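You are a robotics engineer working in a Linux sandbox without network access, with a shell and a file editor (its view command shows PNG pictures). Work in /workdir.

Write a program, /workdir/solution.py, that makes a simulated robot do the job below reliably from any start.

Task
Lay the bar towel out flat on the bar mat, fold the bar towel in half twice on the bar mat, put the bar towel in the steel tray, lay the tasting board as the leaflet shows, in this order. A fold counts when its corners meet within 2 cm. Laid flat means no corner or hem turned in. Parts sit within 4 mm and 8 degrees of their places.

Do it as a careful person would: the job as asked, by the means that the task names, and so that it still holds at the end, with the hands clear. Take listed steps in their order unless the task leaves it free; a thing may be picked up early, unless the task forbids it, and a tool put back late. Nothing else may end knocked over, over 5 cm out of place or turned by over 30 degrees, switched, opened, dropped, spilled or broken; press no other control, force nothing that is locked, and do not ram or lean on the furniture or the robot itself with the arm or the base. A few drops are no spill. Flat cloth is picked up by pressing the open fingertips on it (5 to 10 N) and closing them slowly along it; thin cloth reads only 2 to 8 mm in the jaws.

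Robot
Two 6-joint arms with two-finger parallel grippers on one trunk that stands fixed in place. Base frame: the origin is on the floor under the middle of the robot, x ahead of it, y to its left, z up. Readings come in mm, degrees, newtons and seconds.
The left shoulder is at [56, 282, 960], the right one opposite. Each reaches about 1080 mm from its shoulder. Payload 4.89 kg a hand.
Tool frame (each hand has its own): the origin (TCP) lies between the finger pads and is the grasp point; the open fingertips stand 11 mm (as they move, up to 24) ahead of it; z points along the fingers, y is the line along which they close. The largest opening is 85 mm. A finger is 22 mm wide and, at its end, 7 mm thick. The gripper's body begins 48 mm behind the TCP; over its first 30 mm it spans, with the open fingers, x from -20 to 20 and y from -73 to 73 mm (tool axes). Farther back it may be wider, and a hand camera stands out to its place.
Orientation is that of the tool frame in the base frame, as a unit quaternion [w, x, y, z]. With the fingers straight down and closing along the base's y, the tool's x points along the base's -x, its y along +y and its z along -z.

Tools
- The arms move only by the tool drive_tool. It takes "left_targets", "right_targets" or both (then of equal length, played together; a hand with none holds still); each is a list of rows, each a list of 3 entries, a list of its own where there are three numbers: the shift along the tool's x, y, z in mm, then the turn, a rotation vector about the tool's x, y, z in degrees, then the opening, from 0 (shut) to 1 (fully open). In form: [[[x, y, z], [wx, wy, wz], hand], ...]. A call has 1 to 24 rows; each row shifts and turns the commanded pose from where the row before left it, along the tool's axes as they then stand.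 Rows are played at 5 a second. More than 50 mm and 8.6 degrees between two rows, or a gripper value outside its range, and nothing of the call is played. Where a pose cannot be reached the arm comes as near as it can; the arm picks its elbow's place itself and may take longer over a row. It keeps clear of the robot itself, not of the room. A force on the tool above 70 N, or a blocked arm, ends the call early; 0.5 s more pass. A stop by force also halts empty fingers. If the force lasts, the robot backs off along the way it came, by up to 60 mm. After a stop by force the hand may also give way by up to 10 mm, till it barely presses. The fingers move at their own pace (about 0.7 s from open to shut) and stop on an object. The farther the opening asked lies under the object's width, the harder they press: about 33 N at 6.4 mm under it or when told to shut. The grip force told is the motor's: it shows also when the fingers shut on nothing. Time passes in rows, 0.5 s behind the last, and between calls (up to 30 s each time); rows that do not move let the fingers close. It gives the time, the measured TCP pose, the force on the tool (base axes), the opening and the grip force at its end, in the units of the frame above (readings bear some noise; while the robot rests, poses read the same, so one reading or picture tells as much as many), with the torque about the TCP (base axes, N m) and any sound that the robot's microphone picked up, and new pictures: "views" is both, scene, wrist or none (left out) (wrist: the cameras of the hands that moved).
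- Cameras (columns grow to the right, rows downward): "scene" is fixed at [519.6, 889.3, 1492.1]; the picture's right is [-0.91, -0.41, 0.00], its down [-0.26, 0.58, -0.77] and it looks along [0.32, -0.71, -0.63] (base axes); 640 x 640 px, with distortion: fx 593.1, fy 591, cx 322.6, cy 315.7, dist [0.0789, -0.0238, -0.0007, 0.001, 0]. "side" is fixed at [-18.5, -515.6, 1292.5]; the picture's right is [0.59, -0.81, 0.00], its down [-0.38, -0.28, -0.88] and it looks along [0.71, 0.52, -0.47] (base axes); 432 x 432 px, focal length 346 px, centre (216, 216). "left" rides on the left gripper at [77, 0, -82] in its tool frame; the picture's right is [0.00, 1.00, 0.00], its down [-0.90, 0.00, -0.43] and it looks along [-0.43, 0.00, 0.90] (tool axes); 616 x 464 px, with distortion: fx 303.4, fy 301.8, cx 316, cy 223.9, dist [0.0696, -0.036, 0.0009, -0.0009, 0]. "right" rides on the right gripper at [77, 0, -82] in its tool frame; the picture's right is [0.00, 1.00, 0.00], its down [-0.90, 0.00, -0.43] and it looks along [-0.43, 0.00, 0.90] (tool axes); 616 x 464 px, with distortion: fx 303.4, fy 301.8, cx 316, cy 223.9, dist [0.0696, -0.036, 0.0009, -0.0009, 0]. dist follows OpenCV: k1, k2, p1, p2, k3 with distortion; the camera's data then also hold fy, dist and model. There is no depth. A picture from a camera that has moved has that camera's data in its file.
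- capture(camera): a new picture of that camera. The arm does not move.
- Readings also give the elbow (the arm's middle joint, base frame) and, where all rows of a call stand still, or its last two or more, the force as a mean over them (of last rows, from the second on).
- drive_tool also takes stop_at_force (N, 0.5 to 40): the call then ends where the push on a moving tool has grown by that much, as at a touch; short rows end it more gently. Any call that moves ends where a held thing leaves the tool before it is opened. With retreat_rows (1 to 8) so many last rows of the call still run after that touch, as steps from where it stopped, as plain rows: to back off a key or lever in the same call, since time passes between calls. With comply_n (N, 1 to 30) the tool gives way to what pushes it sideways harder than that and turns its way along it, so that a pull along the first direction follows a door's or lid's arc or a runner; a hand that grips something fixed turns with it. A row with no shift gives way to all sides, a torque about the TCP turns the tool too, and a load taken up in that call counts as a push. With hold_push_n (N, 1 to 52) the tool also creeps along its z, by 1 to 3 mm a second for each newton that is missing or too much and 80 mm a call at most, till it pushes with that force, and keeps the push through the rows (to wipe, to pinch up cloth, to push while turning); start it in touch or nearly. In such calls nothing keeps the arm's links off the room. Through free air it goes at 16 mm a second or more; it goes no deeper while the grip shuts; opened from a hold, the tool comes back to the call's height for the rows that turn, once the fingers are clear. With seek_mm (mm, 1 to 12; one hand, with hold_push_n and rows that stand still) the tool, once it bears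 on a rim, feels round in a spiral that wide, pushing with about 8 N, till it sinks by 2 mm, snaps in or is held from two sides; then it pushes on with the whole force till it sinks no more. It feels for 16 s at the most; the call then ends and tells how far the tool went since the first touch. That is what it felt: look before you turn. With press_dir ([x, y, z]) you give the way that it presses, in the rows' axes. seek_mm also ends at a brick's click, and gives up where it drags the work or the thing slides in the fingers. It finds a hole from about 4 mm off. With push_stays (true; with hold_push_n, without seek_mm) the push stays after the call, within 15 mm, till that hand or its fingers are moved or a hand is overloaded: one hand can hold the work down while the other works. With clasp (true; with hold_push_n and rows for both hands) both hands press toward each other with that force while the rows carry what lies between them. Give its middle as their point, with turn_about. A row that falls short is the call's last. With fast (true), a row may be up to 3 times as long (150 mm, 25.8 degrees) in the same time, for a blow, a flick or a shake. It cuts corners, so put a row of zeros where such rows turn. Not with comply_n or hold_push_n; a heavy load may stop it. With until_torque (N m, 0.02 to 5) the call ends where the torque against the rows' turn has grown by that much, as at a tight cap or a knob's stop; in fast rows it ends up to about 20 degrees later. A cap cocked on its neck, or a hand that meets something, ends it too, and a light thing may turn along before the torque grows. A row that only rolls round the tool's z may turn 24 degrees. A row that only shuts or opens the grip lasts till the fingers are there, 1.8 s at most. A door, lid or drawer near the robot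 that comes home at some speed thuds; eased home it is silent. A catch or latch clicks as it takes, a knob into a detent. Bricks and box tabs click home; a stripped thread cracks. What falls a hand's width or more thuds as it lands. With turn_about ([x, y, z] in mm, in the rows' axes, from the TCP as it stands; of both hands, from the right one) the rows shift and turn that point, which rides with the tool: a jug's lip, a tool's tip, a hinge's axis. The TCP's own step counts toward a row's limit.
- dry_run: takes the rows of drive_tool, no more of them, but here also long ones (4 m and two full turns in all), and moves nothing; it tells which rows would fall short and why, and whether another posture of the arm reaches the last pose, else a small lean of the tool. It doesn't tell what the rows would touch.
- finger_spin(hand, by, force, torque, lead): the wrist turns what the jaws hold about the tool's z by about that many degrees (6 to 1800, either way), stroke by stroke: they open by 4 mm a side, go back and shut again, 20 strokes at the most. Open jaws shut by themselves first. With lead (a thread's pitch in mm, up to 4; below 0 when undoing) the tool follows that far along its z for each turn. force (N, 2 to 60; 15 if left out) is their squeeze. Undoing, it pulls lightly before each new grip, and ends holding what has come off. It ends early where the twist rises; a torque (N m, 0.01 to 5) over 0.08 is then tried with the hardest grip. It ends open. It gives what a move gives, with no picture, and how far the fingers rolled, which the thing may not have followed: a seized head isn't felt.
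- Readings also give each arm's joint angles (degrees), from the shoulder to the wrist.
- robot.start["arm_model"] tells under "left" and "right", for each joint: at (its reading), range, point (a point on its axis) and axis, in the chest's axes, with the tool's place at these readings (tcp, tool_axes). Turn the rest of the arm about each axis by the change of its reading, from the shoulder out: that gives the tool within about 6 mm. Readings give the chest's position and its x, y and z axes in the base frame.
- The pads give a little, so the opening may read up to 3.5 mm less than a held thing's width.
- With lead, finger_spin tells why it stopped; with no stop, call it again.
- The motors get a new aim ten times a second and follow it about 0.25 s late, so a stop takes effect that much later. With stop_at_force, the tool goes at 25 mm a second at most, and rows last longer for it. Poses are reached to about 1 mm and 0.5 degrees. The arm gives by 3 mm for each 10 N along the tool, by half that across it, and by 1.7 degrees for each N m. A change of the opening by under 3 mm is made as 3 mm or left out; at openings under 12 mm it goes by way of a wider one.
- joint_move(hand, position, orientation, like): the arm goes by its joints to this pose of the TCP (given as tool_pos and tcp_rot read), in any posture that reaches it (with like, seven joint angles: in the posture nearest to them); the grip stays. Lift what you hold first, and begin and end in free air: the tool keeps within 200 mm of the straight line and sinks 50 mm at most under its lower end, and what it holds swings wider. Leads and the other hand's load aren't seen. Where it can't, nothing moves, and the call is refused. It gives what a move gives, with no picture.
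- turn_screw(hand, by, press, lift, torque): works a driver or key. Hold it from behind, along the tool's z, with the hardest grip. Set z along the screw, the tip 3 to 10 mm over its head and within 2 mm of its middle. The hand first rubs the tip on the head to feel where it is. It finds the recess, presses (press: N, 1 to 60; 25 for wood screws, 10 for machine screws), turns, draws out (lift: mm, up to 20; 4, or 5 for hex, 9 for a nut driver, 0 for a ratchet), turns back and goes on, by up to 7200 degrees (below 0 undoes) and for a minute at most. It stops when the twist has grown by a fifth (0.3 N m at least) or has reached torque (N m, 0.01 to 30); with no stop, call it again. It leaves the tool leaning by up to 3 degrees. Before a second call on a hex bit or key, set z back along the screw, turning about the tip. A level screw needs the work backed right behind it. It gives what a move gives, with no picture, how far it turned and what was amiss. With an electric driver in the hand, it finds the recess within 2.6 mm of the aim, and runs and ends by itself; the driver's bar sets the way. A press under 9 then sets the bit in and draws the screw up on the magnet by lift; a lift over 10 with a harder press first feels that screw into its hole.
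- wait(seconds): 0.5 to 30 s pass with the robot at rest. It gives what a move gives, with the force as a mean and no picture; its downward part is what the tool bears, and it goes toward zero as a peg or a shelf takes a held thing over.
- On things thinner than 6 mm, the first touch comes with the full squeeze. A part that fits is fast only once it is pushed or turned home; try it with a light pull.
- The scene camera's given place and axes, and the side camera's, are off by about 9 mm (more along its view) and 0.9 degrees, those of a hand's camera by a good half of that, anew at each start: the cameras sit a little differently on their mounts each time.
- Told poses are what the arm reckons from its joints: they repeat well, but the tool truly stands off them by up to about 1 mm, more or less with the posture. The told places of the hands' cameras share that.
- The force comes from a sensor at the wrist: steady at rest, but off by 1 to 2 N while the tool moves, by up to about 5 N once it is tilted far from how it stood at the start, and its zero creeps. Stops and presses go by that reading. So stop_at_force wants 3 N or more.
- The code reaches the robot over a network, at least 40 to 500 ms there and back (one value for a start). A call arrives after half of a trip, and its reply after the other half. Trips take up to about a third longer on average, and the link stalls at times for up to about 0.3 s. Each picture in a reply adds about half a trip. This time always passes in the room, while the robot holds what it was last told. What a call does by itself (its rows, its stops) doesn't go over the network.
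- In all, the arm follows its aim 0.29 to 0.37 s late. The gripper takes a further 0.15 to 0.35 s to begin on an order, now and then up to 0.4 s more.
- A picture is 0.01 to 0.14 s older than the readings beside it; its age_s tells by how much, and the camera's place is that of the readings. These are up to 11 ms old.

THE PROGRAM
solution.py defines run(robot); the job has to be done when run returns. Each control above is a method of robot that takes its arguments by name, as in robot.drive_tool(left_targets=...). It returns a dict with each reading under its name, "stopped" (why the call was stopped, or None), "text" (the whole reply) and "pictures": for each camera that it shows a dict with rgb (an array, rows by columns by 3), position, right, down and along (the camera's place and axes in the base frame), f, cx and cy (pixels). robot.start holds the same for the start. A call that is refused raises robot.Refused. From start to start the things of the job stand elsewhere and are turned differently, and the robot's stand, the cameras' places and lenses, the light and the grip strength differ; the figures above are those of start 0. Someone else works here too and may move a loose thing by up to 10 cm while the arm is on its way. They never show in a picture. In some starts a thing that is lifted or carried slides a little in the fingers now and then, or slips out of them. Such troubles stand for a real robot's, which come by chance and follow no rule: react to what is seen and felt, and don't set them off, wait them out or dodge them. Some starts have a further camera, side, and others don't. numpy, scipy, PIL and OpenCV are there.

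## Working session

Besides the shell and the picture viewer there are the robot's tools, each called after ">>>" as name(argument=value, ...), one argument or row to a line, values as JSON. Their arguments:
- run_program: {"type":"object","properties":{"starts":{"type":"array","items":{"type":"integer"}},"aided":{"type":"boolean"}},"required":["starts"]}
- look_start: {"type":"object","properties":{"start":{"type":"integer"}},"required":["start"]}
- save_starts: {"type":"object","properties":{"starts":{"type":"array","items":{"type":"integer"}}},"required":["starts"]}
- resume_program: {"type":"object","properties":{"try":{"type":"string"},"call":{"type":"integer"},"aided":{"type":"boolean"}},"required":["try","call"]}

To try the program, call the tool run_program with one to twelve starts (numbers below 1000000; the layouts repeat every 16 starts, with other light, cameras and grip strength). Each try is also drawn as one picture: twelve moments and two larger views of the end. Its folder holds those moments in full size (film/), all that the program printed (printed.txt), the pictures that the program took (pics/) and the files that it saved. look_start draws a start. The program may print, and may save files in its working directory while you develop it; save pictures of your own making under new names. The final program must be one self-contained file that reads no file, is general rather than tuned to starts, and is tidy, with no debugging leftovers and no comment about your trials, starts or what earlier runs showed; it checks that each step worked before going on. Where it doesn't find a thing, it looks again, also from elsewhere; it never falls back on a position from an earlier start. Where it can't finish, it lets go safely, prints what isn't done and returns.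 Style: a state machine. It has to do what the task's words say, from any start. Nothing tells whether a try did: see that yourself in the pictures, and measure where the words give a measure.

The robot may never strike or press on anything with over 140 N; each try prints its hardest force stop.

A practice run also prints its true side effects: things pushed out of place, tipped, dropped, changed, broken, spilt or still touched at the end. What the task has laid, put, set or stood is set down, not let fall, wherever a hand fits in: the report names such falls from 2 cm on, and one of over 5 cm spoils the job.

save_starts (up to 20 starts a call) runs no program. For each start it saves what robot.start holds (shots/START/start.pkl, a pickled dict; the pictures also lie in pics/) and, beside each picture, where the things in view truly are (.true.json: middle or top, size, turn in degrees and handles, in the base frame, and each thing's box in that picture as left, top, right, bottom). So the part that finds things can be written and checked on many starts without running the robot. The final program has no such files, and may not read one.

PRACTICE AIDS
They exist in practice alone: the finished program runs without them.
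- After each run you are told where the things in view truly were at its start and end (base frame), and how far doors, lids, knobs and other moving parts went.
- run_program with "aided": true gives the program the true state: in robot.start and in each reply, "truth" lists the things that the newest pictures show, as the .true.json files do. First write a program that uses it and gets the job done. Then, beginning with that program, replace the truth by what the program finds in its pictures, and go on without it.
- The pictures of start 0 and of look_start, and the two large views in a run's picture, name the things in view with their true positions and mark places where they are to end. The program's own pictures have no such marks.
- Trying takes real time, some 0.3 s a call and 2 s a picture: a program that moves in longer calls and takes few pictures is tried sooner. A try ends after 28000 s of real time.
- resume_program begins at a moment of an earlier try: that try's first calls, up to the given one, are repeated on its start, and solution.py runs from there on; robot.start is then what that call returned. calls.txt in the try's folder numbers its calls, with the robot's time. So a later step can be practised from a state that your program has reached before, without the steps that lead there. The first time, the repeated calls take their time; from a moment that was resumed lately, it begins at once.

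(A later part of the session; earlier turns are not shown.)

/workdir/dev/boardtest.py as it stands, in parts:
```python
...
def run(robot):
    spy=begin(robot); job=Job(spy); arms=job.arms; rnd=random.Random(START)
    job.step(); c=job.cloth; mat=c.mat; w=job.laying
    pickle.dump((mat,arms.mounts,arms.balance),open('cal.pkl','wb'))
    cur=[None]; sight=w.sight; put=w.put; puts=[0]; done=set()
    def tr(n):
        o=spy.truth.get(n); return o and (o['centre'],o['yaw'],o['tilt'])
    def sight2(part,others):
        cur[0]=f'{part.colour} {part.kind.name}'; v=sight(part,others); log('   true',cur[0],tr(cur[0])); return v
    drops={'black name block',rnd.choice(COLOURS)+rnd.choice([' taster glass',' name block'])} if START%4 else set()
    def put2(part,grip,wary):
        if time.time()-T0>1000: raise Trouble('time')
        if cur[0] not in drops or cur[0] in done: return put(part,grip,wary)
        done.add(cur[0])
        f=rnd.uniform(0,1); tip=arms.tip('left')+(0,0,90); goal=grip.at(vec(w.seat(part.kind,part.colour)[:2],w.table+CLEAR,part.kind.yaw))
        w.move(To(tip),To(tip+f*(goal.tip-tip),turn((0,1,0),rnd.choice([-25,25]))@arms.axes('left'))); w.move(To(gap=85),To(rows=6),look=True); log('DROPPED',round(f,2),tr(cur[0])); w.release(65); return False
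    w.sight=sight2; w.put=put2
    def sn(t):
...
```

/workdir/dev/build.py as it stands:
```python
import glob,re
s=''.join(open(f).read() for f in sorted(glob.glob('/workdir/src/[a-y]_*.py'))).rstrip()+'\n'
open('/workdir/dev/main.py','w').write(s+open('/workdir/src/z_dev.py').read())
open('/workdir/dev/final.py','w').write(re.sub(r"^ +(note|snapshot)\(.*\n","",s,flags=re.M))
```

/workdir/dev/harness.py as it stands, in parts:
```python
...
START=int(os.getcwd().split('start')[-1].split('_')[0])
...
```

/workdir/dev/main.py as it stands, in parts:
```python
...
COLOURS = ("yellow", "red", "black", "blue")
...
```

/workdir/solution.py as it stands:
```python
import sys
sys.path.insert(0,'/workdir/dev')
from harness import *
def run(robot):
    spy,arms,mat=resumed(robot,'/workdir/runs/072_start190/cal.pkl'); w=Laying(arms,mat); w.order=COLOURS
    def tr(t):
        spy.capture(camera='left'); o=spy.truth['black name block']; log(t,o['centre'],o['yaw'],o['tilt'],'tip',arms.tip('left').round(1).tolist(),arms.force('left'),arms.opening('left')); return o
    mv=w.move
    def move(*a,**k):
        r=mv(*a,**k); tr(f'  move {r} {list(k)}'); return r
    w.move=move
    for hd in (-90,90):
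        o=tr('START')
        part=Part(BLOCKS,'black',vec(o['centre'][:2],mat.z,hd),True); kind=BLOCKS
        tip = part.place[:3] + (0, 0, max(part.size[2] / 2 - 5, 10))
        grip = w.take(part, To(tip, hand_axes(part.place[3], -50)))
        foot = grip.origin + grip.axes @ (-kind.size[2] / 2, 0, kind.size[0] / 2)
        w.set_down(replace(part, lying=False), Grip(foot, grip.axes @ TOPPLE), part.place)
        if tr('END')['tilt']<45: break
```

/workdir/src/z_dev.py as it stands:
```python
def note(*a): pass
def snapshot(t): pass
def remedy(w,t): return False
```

```bash
cd /workdir && cat src/g_flatten.py src/h_fold.py
```

```text
# ---------------------------------------------------------------- laying the towel flat

PINCH_GAP = 43.0        # the fingers' opening as they come down on cloth
PINCH_DEPTH = 30.0      # a pinch lies this far within the edge that it lifts
PINCH_INSET = 24.0      # and this far within the side
DRAW = 70.0             # the towel is drawn this far to bring its hem out
MOST_TIME = 5400.0      # seconds after which the towel is given up


def fullness(span):
    """Near one if a span is that of one of the towel's sides."""
    return math.exp(-(np.abs(TOWEL_SIZE - span).min() / 14) ** 2)


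def edges_to_lift(towel, longest):
    """Pairs of points by which to lift the towel, the most promising first.

    Best are bare corners at the ends of a full edge. Without any, the two ends of the `longest` line bring some out.
    """
    ring = towel.outline[::5]
    a, b = np.unravel_index(np.linalg.norm(ring[:, None] - ring, axis=2).argmax(), (len(ring),) * 2)
    edges = [(longest, ring[a], ring[b])]
    for corner, way in itertools.product(towel.corners, (1, -1)):
        trust = (corner.clean + 0.01) ** 0.5
        end, clean = towel.edge_end(corner, way)
        span = length(end - corner.point)
        if span > 140 and clean <= corner.clean:
            whole = fullness(span) * (0.25 + clean ** 0.5)
            edges.append((trust * (0.4 + span / TOWEL_SIZE[0] + whole), corner.point, end))
        for other in towel.corners:
            line = other.tip - corner.point
            if 130 < length(line) < 330 and unit(line) @ corner.sides[way < 0] > 0.85 and length(other.tip - end) > 30:
                edges.append((trust * (0.3 + 0.6 * length(line) / TOWEL_SIZE[0]), corner.point, other.tip))
    return sorted(edges, key=lambda edge: -edge[0])


def pinch_place(towel, nominal, along, inward):
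    """The place nearest to the nominal one at which both open fingertips bear on the cloth."""
    shifts = np.array(sorted(itertools.product(range(0, 90, 2), range(-60, 62, 2)), key=length))
    places = nominal + shifts @ np.array([along, inward])
    fingers = [towel.inside(places + a * along + b * inward * (PINCH_GAP / 2 + 2)) for a in (-4, 8) for b in (-1, 1)]
    return places[(np.min(fingers, 0) > 2).argmax()]


class Flattening(Hands):
    def stance_on(self, a, b, inward):
        """A stance with a hand at each of two points, if possible with the cloth behind it; or None."""
        ahead = heading(-inward)
        for angle in (ahead, wrap(ahead + 180)):
            flips = [(0, 0)] if abs(angle) < 60 else [(0, 180) if angle > 0 else (180, 0), (0, 0)]
            for flip in flips if abs(angle) < 110 else ():
                stance = self.eased(Stance((a + b) / 2, angle, length(b - a), flip=flip), 110)
                if stance and self.eased(stance.but(middle=self.mat.middle, angle=self.mat.angle, up=40)):
                    return stance
        return None

    def fetch(self, towel, tries):
        """Lift the towel near a corner with one hand and draw it out across the mat."""
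        arms, mat = self.arms, self.mat
        hand = "left" if mat.local(towel.middle)[1] > 0 else "right"
        side = SIDE[hand]
        towel = self.see_closely(hand, towel.middle)
        if not towel.found:
            return
        tips = [corner.tip for corner in sorted(towel.corners, key=lambda corner: -corner.clean)] + [towel.middle]
        tip = tips[tries % len(tips)]
        yaw = heading(tip - arms.shoulder[hand][:2])
        along = toward(yaw) * math.copysign(1, toward(yaw) @ (towel.middle - tip))
        place = pinch_place(towel, tip + 13 * along, along, left_of(along))
        axes = arms.leaning(hand, vec(place, mat.z + 90), yaw)
        if axes is None or not arms.move({hand: [To(vec(place, mat.z + 90), axes, PINCH_GAP), To()]}):
            return
        arms.move({hand: To(vec(place, mat.z + 8), step=25)})
        arms.move({hand: [To(rows=6), To(gap=14, rows=5)]}, hold_push_n=7)
        if not self.clamp([hand]):
            note('MISS fetch')
            return self.let_go([hand])
        high = over_mat(mat, -40, -side * 130, 410)
        if not arms.move({hand: [To(by=(0, 0, 150), step=30),
                                 To(over_mat(mat, 0, side * 170, 350), hand_axes(mat.angle, 15)),
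                                 To(high, hand_axes(mat.angle, 30, mat.angle - side * 40)), To(rows=3),
                                 To(over_mat(mat, -20, side * 50, 150), hand_axes(mat.angle), step=28),
                                 To(over_mat(mat, -20, side * 165, 8), step=28)]}):
            note('LOST fetch')
            return self.put_down()
        self.let_go([hand])

    def spread(self, towel, a, b):
        """Lift the towel by the edge between two points, stretch it and draw it over the mat.

        Gives the way that it was drawn (1 is away from the robot), 0 if it slipped, None if the edge is out of reach.
        """
        arms, mat = self.arms, self.mat
        along = unit(b - a)
        inward = left_of(along) * math.copysign(1, left_of(along) @ (towel.middle - a))
        a, b = (pinch_place(towel, end + sign * along * PINCH_INSET + inward * PINCH_DEPTH, sign * along, inward)
                for end, sign in ((a, 1), (b, -1)))
        stance = length(b - a) > 105 and self.stance_on(a, b, inward)
        if not stance or not self.come_over(stance, PINCH_GAP):
            return None
        way = -1 if toward(stance.angle) @ inward > 0 else 1
        note('pair', a, b, way)
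        if not self.pinch(stance):
            note('MISS')
            self.let_go()
            return 0
        lifted = stance.but(up=110, span=stance.span - 4)
        hanging = Stance(mat.world((-way * 50 - 20, -15)), mat.angle, lifted.span, 310, flip=stance.flip)
        if not self.carry(self.at(lifted, step=30), *(self.near(lifted.blend(hanging, k / 3)) for k in (1, 2, 3))):
            note('LOST lift')
            self.put_down()
            return 0
        self.both({hand: To(by=vec(mat.axes[1] * SIDE[hand] * (390 - lifted.span) / 2, 0), step=2.5) for hand in HANDS},
                  stop_at_force=3)
        span = length(arms.tip("left") - arms.tip("right")) - 6
        note('taut', stance.span, span + 6)
        depth = TOWEL_SIZE[0] if span < 265 else TOWEL_SIZE[1]
        ahead = way * min(depth / 2 + 25, mat.size[0] / 2 - 5) - max(0, 290 - depth)
        end = Stance(mat.world((ahead - way * PINCH_DEPTH, -20 if span < 320 else -10)), mat.angle, span,
                     flip=stance.flip)
        hang = depth - 2 * PINCH_DEPTH
        if not self.carry(self.near(end.but(-way * (hang + 60), up=hang + 45)), To(rows=3),
                          self.near(end.but(-way * (hang + 20), up=hang - 15), step=20),
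                          self.near(end.but(-way * (hang / 2 + 30), up=hang / 2), step=25),
                          self.near(end.but(-way * 45, up=40), step=25),
                          self.near(end.but(way * 8, up=22), step=20), To(), self.near(end.but(up=6), rows=2)):
            note('LOST lay')
            self.put_down()
            return 0
        self.both(To(gap=30, by=vec(way * mat.axes[0] * 12, 0), rows=3), To(rows=3))
        self.rise()
        return way

    def smooth(self, towel, way):
        """If the towel is open but for its hem, press two bare corners and draw them the given way. True if done."""
        mat = self.mat
        a, b = (max(towel.corners, key=lambda corner: mat.local(corner.tip) @ (way, side)) for side in (0.8, -0.8))
        span = length(a.point - b.point)
        room = mat.size[0] / 2 - 8 - max(way * mat.local(corner.point)[0] for corner in (a, b))
        if min(a.clean, b.clean) < 0.01 or fullness(span) < 0.3 or towel.area < 0.75 * TOWEL_SIZE.prod() or room < 30:
            return False
        start = Stance((a.point + b.point) / 2, wrap(heading(a.point - b.point) - 90), span - 24).but(-way * 4)
        far = self.eased(start.but(max(way, 0) * min(room, DRAW), up=60))
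        if not far:
            return False
        start = start.but(splay=far.splay, tilt=far.tilt)
        self.stroke(start, start.but(way * min(room, DRAW), span=start.span + 10))
        return True

    def stroke(self, start, end):
        """Press the shut fingertips on the cloth and draw them from one stance to another."""
        shifts = {hand: self.poses(end)[hand][0] - tip for hand, (tip, _) in self.poses(start).items()}
        if self.both(self.at(start.but(up=60), gap=0), To(), self.at(start.but(up=5), step=25)):
            self.both(To(rows=3), {hand: To(by=shifts[hand], step=8) for hand in HANDS}, To(),
                      hold_push_n=6, stop_at_force=25)
        self.rise()

    def brush_out(self, box, index, gap):
        """Hold the towel down with one hand and sweep a corner that is turned in outward with the other."""
        corner, out = box.corners()[index], toward(box.angle + 45 + 90 * index)
        hand = "left" if out @ self.mat.axes[1] > 0 else "right"
        inset = 2 * gap + 26
        start = self.eased(Stance(corner - (inset + 95) * out, wrap(heading(SIDE[hand] * out) - 90), 190), 60)
        note('BRUSH', index, round(gap), bool(start))
        if start and self.both(self.at(start.but(up=60), gap=0), To(), self.at(start.but(up=7), step=25)):
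            self.both(To(rows=4), hold_push_n=4)
            self.one(hand, To(by=(0, 0, 3)), To(by=vec((inset + 6) * out, 0), step=4), To())
        self.rise()

    def find_towel(self):
        """The towel as seen from above the mat or, failing that, from either side of it."""
        towel = self.see()
        for hand in HANDS:
            if not towel.found:
                towel = self.see_closely(hand, self.mat.world((0, SIDE[hand] * 380)))
        if not towel.found:
            raise Trouble("the bar towel was not found")
        return towel

    def flatten(self):
        """Work the towel until it lies flat on the mat; gives its rectangle."""
        way, best, stalls, fetches, brushed, longest = 0, 0.0, 0, 0, 0, 0.38
        while self.arms.reply["time"] < MOST_TIME:
            towel = self.find_towel()
            snapshot(towel)
            box, share = fit_box(towel.outline)
            gaps = np.linalg.norm(towel.outline - box.corners()[:, None], axis=2).min(1)
            misfit = np.abs(np.sort(box.size) - np.sort(TOWEL_SIZE)).max()
            note('flat?', round(share, 2), np.round(gaps), box.size, round(float(box.outside(towel.outline).min()), 1))
            if self.mat.outside(towel.outline).max() < 0 and share > 0.8 and misfit < 8:
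                if gaps.max() < 8.5 and box.outside(towel.outline).min() > -8:
                    return box
                if 8.5 <= gaps.max() < 40 and brushed < 2:
                    self.brush_out(box, gaps.argmax(), gaps.max())
                    way, brushed = 0, brushed + 1
                    continue
            if way and len(towel.corners) > 1 and self.smooth(towel, -way):
                way = 0
                continue
            brushed = 0
            stalls = 0 if towel.area > best + 4000 else stalls + 1
            best, way = max(best, towel.area), None
            nearly = towel.area > 0.75 * TOWEL_SIZE.prod()
            if self.mat.outside(towel.middle) < -40 and stalls < (12 if nearly else 6):
                edges = edges_to_lift(towel, longest)
                if nearly:
                    edges.sort(key=lambda edge: -edge[0] * (0.5 if self.is_near(towel, *edge[1:]) else 1))
                note('edges', *[round(e[0], 2) for e in edges[:4]], 'stalls', stalls)
                skip = sum(edge[0] > 0.6 * edges[0][0] for edge in edges[1:1 + (0, 0, 1, 0, 2, 1)[stalls % 6]])
                for score, a, b in edges[skip:] + edges[:skip]:
                    way = self.spread(towel, a, b)
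                    if way is not None:
                        longest = 0.02 if score == longest else 0.25
                        break
            if way is None:
                self.fetch(towel, fetches // 2)
                best, stalls, fetches, longest = 0.0, 0, fetches + 1, 0.38
        raise Trouble("the bar towel would not lie flat")

    def is_near(self, towel, a, b):
        """Whether the edge between two points is the one toward the robot."""
        return unit((a + b) / 2 - towel.middle) @ self.mat.axes[0] < -0.5


# ---------------------------------------------------------------- folding the towel

HALVED, QUARTERED = vec(TOWEL_SIZE[1], TOWEL_SIZE[0] / 2), TOWEL_SIZE[::-1] / 2
OVERHANG = 24.0         # so much of the doubled towel is laid over the table's edge, to be taken by its faces
BITE = 56.0             # the fingers reach this far into the twice folded towel


def facing(box, angle):
    """The same box, with the side that is nearest to a heading as its first."""
    quarters = round(wrap(angle - box.angle) / 90)
    return Box(box.middle, wrap(box.angle + 90 * quarters), box.size[::-1] if quarters % 2 else box.size, box.z)


def neatly_folded(towel, size, angle, leeway=0):
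    """The towel's rectangle, if it has about this size and no layer stands out beyond it; or None."""
    if not towel.found:
        return None
    box, share = fit_box(towel.outline)
    box = facing(box, angle)
    ahead, aside = box.local(towel.outline).T
    longest = max(np.ptp(ahead[side * aside > side * np.median(aside)]) for side in (1, -1))
    gap = np.linalg.norm(towel.outline - box.corners()[0], axis=1).min()
    note('NEAT?', box.middle, round(box.angle, 1), box.size, round(share * 100), round(longest, 1), round(np.ptp(aside), 1), round(gap, 1))
    snapshot(towel)
    excess = max(longest - size[0] - 4.5, longest - box.size[0] - 9, np.ptp(aside) - size[1] - 7,
                 *(size - box.size - (14, 8)), gap - 8.5, 85 - 100 * share)
    return box if excess < leeway else None


class Folding(Flattening):
    table_edge = None       # how far ahead of the mat's middle the table begins (below zero)

    def feel_table_edge(self):
        arms, mat = self.arms, self.mat
        for back in (70, 140):
            start = over_mat(mat, -mat.size[0] / 2 - back, 60, 0)
            arms.move({"left": [To(start + (0, 0, 90), hand_axes(mat.angle), 0), To(start + (0, 0, 10))],
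                       "right": To(over_mat(mat, -200, -330, 300), hand_axes(mat.angle))})
            free = arms.move({"left": To(start - (0, 0, 16), step=5)}, stop_at_force=5)
            if free and not arms.move({"left": To(by=vec(mat.axes[0] * (back - 5), 0), step=4)}, stop_at_force=5):
                self.table_edge = mat.local(arms.tip("left"))[0] + FINGER_WIDTH / 2
                arms.move({"left": [To(by=vec(-mat.axes[0] * 15, 0)), To(by=(0, 0, 120))]})
                return
            self.rise(["left"])
        raise Trouble("the table's edge was not felt")

    def fold_first(self, box):
        """Lift the towel along its middle line, so that both halves hang, and lay it down doubled."""
        mat, edge = self.mat, self.table_edge
        box = facing(box, wrap(box.angle + (0 if box.size[0] > box.size[1] else 90) - 45, 180) + 45)
        stance = self.eased(Stance(box.middle, box.angle, box.size[1] - 40, flip=(0, 180)), 170)
        if not stance or not self.come_over(stance, 31):
            return False
        if not self.pinch(stance):
            self.let_go()
            return False
        hang = box.size[0] / 2 - 14
        end = Stance(mat.world((edge - OVERHANG + box.size[1] / 2, -80)), mat.angle + 90, stance.span,
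                     tilt=30, flip=stance.flip)
        lifted, start = stance.but(up=hang + 20), end.but(hang + 85, up=hang + 20, tilt=0)
        laid = self.carry(self.at(lifted, step=20),
                          *(self.near(lifted.blend(start, k / 3), step=30) for k in (1, 2, 3)), To(rows=3),
                          self.near(end.but(hang + 70, up=hang - 5, tilt=5), step=12),
                          self.near(end.but(hang + 15, up=hang - 22, tilt=15), step=15),
                          self.near(end.but(hang / 2, up=hang / 2), step=15), self.near(end.but(up=14), step=15))
        self.let_go() if laid else self.put_down()
        return laid

    def lower_tip(self, stance, gap, **pace):
        """Waypoints that put the pads' ends of the lower, open fingers where the stance has the shut fingertips."""
        shift = toward(stance.tilt) * gap / 2 + toward(stance.tilt - 90) * tip_retreat(gap)
        return self.at(stance.but(shift[0], up=stance.up + shift[1]), gap=gap, **pace)

    def shut_from_above(self, held, hands=HANDS):
        """Shut the grips while their lower fingers stay where they are. True if all hold."""
        self.both(self.lower_tip(held, 40, rows=3), self.lower_tip(held, 14, rows=3), To(), self.lower_tip(held, 7),
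                  hands=hands)
        return self.clamp(hands, lift=0)

    def take_faces(self, box):
        """Take all layers by their faces at the end that overhangs the table; gives the stance, or None."""
        near = box.world((-box.size[0] / 2, 0))
        held = Stance(near, box.angle, box.size[1] - 40, 5, (7, 7), 72)
        held = held.but(self.table_edge - self.mat.local(near)[0])
        note('depth', length(held.middle - near))
        self.flip = held.flip
        self.both(self.lower_tip(held.but(-50, up=115), 64))
        for room in (4, 9):
            below = held.but(-room - 2.5 * abs(wrap(box.angle - self.mat.angle)) / 2, up=-37)
            self.both(self.lower_tip(below.but(-35), 64), To(), self.lower_tip(below, 64, step=12), To())
            if self.both(self.lower_tip(below.but(up=-21), 64, step=5),
                         self.lower_tip(below.but(-3, up=held.up), 64, step=5), stop_at_force=12):
                self.both(self.lower_tip(held, 64, step=4), To())
                snapshot(None)
                if self.shut_from_above(held):
                    snapshot(None)
                    return held
                break
        self.both(To(gap=50, by=(0, 0, 20 * (self.arms.gap["left"] < 50)), rows=3), To(rows=2),
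                  To(by=vec(-45 * self.mat.axes[0], 0), step=15), To(by=(0, 0, 170)))
        return None

    def fold_second(self, box):
        """Take both layers by their faces at the overhanging end, lay them on the far end and brush them down."""
        far = box.world((box.size[0] / 2, 0))
        beyond = self.mat.local(far)[0] - (self.table_edge - OVERHANG + HALVED[0] + 1)
        far -= 0.75 * np.clip(beyond, -6, 6) * toward(box.angle)    # the hands laid it more exactly than it is seen
        box = Box(far - HALVED[0] / 2 * toward(box.angle), box.angle, vec(HALVED[0], box.size[1]))
        held = self.take_faces(box)
        if not held:
            return False
        reach = -box.local(held.middle)[0]
        end = held.but(2 * reach - 4, span=held.span - 2, up=14, tilt=-22)
        above = end.but(-14, up=28)
        arc = []
        for angle in np.radians(np.arange(22.5, 181, 22.5)):
            stance = held.blend(above, angle / math.pi)
            arc.append(stance.but(middle=held.blend(above, (1 - math.cos(angle)) / 2).middle,
                                  up=stance.up + 0.8 * reach * math.sin(angle),
                                  tilt=np.interp(angle, (0, math.pi / 2, math.pi), (held.tilt, 10, end.tilt))))
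        laid = self.carry(*(self.near(stance, step=15) for stance in arc), self.near(end.but(-5, up=21), rows=2),
                          self.near(end, rows=2), To())
        note('laid', self.arms.tip('left'))
        snapshot(None)
        end = end.but(tilt=0)
        self.both(To(gap=20, rows=2), To(rows=2), self.near(end.but(20, up=14), gap=70, rows=5), To(rows=2),
                  self.near(end.but(65, up=12), step=10), To(by=(0, 0, 70)))
        return laid

    def scoop(self, hand, fold):
        """Work a lower finger under the middle of the fold, nip the fold and raise it. True if it holds."""
        arms = self.arms
        ready = fold.but(-14, up=13, span=32, splay=(18, 18), tilt=58)
        self.one(hand, self.lower_tip(ready.but(-10, up=60), 80), self.lower_tip(ready, 80, step=15), To(rows=2))
        self.one(hand, To(rows=6), To(by=vec(24 * toward(fold.angle), 0), step=4),
                 hold_push_n=max(arms.force(hand)[2] + 3, 1), press_dir=(-arms.axes(hand)[2]).tolist())
        held = ready.but(38, up=22)
        self.one(hand, self.lower_tip(held.but(-7, up=15), 80, step=4), self.lower_tip(held, 80, step=4))
        if not self.shut_from_above(held, [hand]):
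            return False
        note('nip')
        return self.one(hand, self.at(fold.but(32, up=58, span=ready.span, splay=ready.splay), step=8))

    def take_under(self, hand, held, slide):
        """Slide a lower finger under the raised fold, then outward along it, and shut that grip. True if it holds."""
        low = held.but(up=9)
        beside = low.but(span=held.span - 2 * slide)
        ready = beside.but(-BITE - 25)
        ok = self.one(hand, self.lower_tip(ready.but(-20, up=70), 80), self.lower_tip(ready, 80, step=20), To(),
                      self.lower_tip(beside, 80, step=10), self.lower_tip(low, 80, step=10),
                      self.lower_tip(held, 80, step=6), To())
        snapshot(None)
        ok = ok and self.shut_from_above(held, [hand])
        note('under', hand)
        return ok

    def take_fold(self, box):
        """Take all layers by their faces at the closed near end; gives the stance, or None."""
        fold = Stance(box.world((-box.size[0] / 2, 0)), box.angle, box.size[1] - 44, splay=(15, 7), tilt=58)
        held = fold.but(BITE, up=9)
        self.flip = held.flip
        self.one("left", self.at(held.but(-110, up=120, span=held.span + 60)))
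        if not (self.scoop("right", fold) and self.take_under("left", held.but(up=16), 16)):
            return None
        self.one("right", To(by=(0, 0, -5), step=10), To(gap=40, by=(0, 0, 5), rows=3), To(rows=3),
                 To(by=vec(-55 * toward(held.angle), 0), step=12))
        snapshot(None)
        self.both({"left": self.at(held.but(4, up=34), step=10)["left"],
                   "right": self.at(held.but(-80, up=130, tilt=30, span=held.span + 30))["right"]})
        held = held.but(up=20)
        return held if self.take_under("right", held, 30) else None

    def find_tray(self):
        """The inside of the steel tray beside the mat."""
        mat = self.mat
        area = Box(mat.world((-40, -mat.size[1] / 2 - 160)), mat.angle, vec(300, 240), mat.z - MAT_THICKNESS)
        for spot in ((-30, 0), (40, -70), (-90, 50)):
            matcher = Matcher(self.views_of("right", area.world(spot)), "steel")
            place, score = matcher.search(TRAY, area, 8, np.arange(-42, 43, 6))
            note('tray', place.round(1).tolist(), round(score * 100))
            if score > LIKELY:
                return Box(place[:2], place[3], TRAY_SIZE - 6, mat.z)
        raise Trouble("the steel tray was not found")

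    def stow(self, box, tray):
        """Take the folded towel by its closed end and draw it over the far rim into the tray."""
        held = self.take_fold(box)
        snapshot(None)
        if not held:
            self.let_go()
            return False
        floor, hang = tray.z - self.mat.z, box.size[0] - BITE + 2
        end = held.but(middle=tray.world((box.size[0] / 2 - hang + 6, 6)), angle=tray.angle, up=floor + 10, tilt=45)
        rim = end.but(TRAY_SIZE[0] / 2 - tray.local(end.middle)[0], tilt=held.tilt)
        over = rim.but(20, up=floor + hang + 45)
        laid = self.carry(self.at(held.but(15, up=45), step=12), self.at(held.but(hang - 35, up=over.up), step=15),
                          self.near(over, step=30), To(rows=2))
        snapshot(None)
        laid = laid and self.carry(self.near(rim.but(15, up=floor + hang + 2), step=12),
                                   self.near(rim.but(-35, up=floor + hang - 12), step=12),
                                   self.near(rim.but(-65, up=floor + 34, tilt=50), step=10), self.near(end, step=10))
        snapshot(None)
        self.both(self.lower_tip(end, 36, rows=4), To(rows=3), To(by=vec(-tray.axes[0] * 45, 35), step=8))
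        self.rise()
        return laid
```

```bash
cd /workdir && python3 dev/build.py && python3 - <<'E'
s=open('dev/boardtest.py').read()
s=s.replace("drops={'black name block',rnd.choice(COLOURS)+rnd.choice([' taster glass',' name block'])} if START%4 else set()","drops={rnd.choice(COLOURS)+rnd.choice([' taster glass',' name block'])} if START not in (182,183,189) else set()")
s=s.replace("f=rnd.uniform(0,1);","f=rnd.uniform(0,0.6);").replace("rnd.choice([-25,25])","rnd.choice([-15,15])")
open('dev/boardtest.py','w').write(s)
E
cp dev/boardtest.py solution.py; cat dev/bsum.py; cat dev/harness.py
```

```text
import sys,glob,re
for d in sorted(glob.glob(f'/workdir/runs/{sys.argv[1]}_*'),key=lambda d:int(d.split('start')[-1].split('_')[0])):
    if len(sys.argv)>2 and d.split('start')[-1] not in sys.argv[2:]: continue
    out=[]; last={}
    for l in open(d+'/log.txt'):
        l=re.sub(r' o [\d.]+ [\d.]+$','',l.strip()); l=re.sub(r'^\d+s #\d+ ','',l); w=l.split()
        if not w: continue
        if w[0]=='found': last.setdefault(w[3]+w[2],[]).append(w[-1])
        elif w[0]=='TAKE': out.append(f"\n   {w[1][:3]}{w[3][0].upper()} f{'/'.join(last.get(w[1]+w[3],[])[-4:])}"); last={}
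        elif w[0]=='close': out.append('c'+w[-1])
        elif w[0]=='gripped' and w[1]!='True': out.append('NOREACH')
        elif w[0]=='in': out.append('h'+''.join(w[2:-1])+w[-1])
        elif w[0]=='board': out.append('b'+w[-1])
        elif w[0] in('down','sought'): out.append(w[0][0]+w[1])
        elif w[0] in('PUT','SLIP'): out.append(w[0])
        elif w[0]=='ends': out.append(l)
        elif w[0] in('DROPPED','lying','stood'): out.append(l.split(' tip')[0].replace('.0',''))
        elif w[0]=='put': out.append(l.split(' tip')[0].replace('.0','')[3:])
        elif w[0]=='check': out.append(f"{w[3][:3]}{w[2][0]}{' '.join(w[4:7])}")
        elif w[0] in('CHECK','TROUBLE','END','Traceback'): out.append('\n   '+l)
    print(d.split('start')[-1],' '.join(out))
import sys,os,time,pickle,random,traceback
import numpy as np, cv2
import main
from main import *
from data import show,px,label
from PIL import Image
np.set_printoptions(precision=0,suppress=True,linewidth=200)
LOG=open('log.txt','a'); CALLS=open('spy.txt','a'); T0=time.time()
START=int(os.getcwd().split('start')[-1].split('_')[0])
def log(*a): print(*a,file=LOG,flush=True)
class Spy:
    "logs replies and keeps the newest truth"
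    def __init__(s,robot): s._r=robot; s.start=robot.start; s.Refused=robot.Refused; s.truth={}; s.t=0; s.n=0; s.last=robot.start; s._take(robot.start)
    def _take(s,r):
        if isinstance(r.get('truth'),list):
            for t in r['truth']: s.truth[t['name']]=t
        if 'left_tool_pos' in r: s.last=r
        s.t=r.get('time',s.t)
    def __getattr__(s,k):
        f=getattr(s._r,k)
        def call(**kw):
            r=f(**kw); s.n+=1; s._take(r)
            ex=[l for l in r['text'].split('\n') if l and not l.startswith(('stops so far','hardest press','time','left_','right_','chest','left joints','right joints')) and 'as was asked' not in l]
            if k!='capture': print(s.n,f"{s.t:.1f}",k,*[f"{h[0]} {np.array(r[h+'_tool_pos'])} o{r[h+'_opening']:.1f} g{r[h+'_grip_force']:.0f} f{np.array(r[h+'_ft_force'])}" for h in HANDS],r['stopped'] or '',file=CALLS,flush=True)
            if ex and k!='capture': log(f'   !! {s.n}',' | '.join(ex)[:260])
            return r
        return call
    def towel(s):
        t=s.truth.get('bar towel')
        return '' if not t else ' '.join('(%d %d %d)'%tuple(c) for c in t['own_corners'])+f" open {t['lies_open']} top {t['top_z']:.0f}"
    def note(s,*a):
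        r=s.last
        log(f'{s.t:.0f}s #{s.n}',*[round(x,1) if isinstance(x,float) else x for x in a],f"o {r['left_opening']:.1f} {r['right_opening']:.1f}")
def draw(t,title='',truth=None,gain=1.3,crop=None):
    im=show(t.plan,gain=gain)
    if t.found:
        for c in t.corners:
            cv2.circle(im,px(t.plan,c.point),3,(255,0,255),1); q=px(t.plan,c.tip); label(im,f'{c.clean:.2f}',(q[0]-15,q[1]-6),(255,255,255),0.5)
    if truth:
        for c in truth['own_corners']: cv2.circle(im,px(t.plan,c),2,(255,0,0),-1)
    if crop is not None:
        q=px(t.plan,crop); im=np.ascontiguousarray(im[max(q[1]-200,0):q[1]+200,max(q[0]-240,0):q[0]+240])
    return label(im,title,(3,15),s=0.55)
N=[0]
def snap(spy,t,title,crop=(795,-10)):
    Image.fromarray(draw(t,f'{START} {N[0]} {title}',spy.truth.get('bar towel'),crop=crop)).save(f'top{N[0]:02d}.png'); 
    log(f'== {N[0]} {title} t{spy.t:.0f} #{spy.n} real{time.time()-T0:.0f}',spy.towel()); N[0]+=1
def begin(robot):
    spy=Spy(robot); main.note=spy.note
    return spy
def resumed(robot,cal):
    if 'arm_model' not in robot.start: robot.start['arm_model']=pickle.load(open('/workdir/shots/0/start.pkl','rb'))['arm_model']
    spy=begin(robot); arms=Arms(spy)
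    mat,arms.mounts,arms.balance=pickle.load(open(cal,'rb'))
    return spy,arms,mat
def facing(box,angle):
    "the same box, its first side the one nearest to this heading"
    k=round(wrap(angle-box.angle)/90)
    return Box(box.middle,wrap(box.angle+90*k),box.size[::-1] if k%2 else box.size,box.z)

def variant():
    "pops the first line of the queue"
    L=open('/workdir/dev/queue.txt').read().strip().split('\n')
    open('/workdir/dev/queue.txt','w').write('\n'.join(L[1:] or L[:1])+'\n')
    log('VARIANT',L[0]); return eval('dict('+L[0]+')')
def spread(spy):
    c=np.array(spy.truth['bar towel']['own_corners'])[:,:2]
    return round(max(length(a-b) for a in c for b in c))
def spread3(spy):
    c=np.array(spy.truth['bar towel']['own_corners'])
    return round(max(length(a-b) for a in c for b in c))
def peeker(spy):
    def peek(t=None):
        ims=[]
        for h in HANDS:
            im=Image.fromarray(np.clip(spy.capture(camera=h)['pictures'][h]['rgb']*1.3,0,255).astype(np.uint8)).crop((116,160,516,460))
            ims.append(np.array(im.rotate(90 if h=='left' else -90,expand=True)))
        Image.fromarray(np.hstack(ims)).save(f'peek{spy.n:03d}.png')
        log('peek',spy.towel())
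    return peek
def snapper(spy,w):
    def sn(title,tray=False):
        if tray: w.arms.move({'left':To(vec(600,100,1000),hand_axes())})
        t=w.see() if not tray else w.see_closely('right',vec(725,-375))
        snap(spy,t,title,crop=(735,-10) if not tray else (725,-375))
        if not t.found: return
        box,share=fit_box(t.outline); box=facing(box,0)
        log(box.middle,round(box.angle,1),box.size,round(share,2),np.ptp(box.local(t.outline),axis=0),'SPREAD',spread(spy),spread3(spy)); return box
    return sn
def rel(spy,order=None):
    c=np.array(spy.truth['bar towel']['own_corners'])
    if 'order' not in vars(spy): spy.order=np.argsort(c[:,2])
    c=c[spy.order]; return f"{c[0][:2]} "+' '.join('%d,%d'%tuple(x) for x in (c[1:]-c[0])[:,:2])+f" top {spy.truth['bar towel']['top_z']:.0f}"
def side_look(spy,w,point,hand='left',yaw=-90,up=14,back=95,lean=40):
    "a low view of a point"
    tip=vec(point[:2]-back*toward(yaw),w.mat.z+up)
    w.arms.move({hand:To(tip+(0,0,120),hand_axes(yaw,lean),85)})
    v=w.arms.look({hand:(tip,hand_axes(yaw,lean))})[0]; u=v.project(vec(point[:2],w.mat.z+8)).astype(int)
    Image.fromarray(np.clip(v.rgb*1.3,0,255).astype(np.uint8)).crop((u[0]-150,u[1]-100,u[0]+150,u[1]+100)).rotate(180).resize((600,400),Image.BICUBIC).save(f'peek{spy.n:03d}.png')
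    w.arms.move({hand:To(by=(0,0,120))})
```

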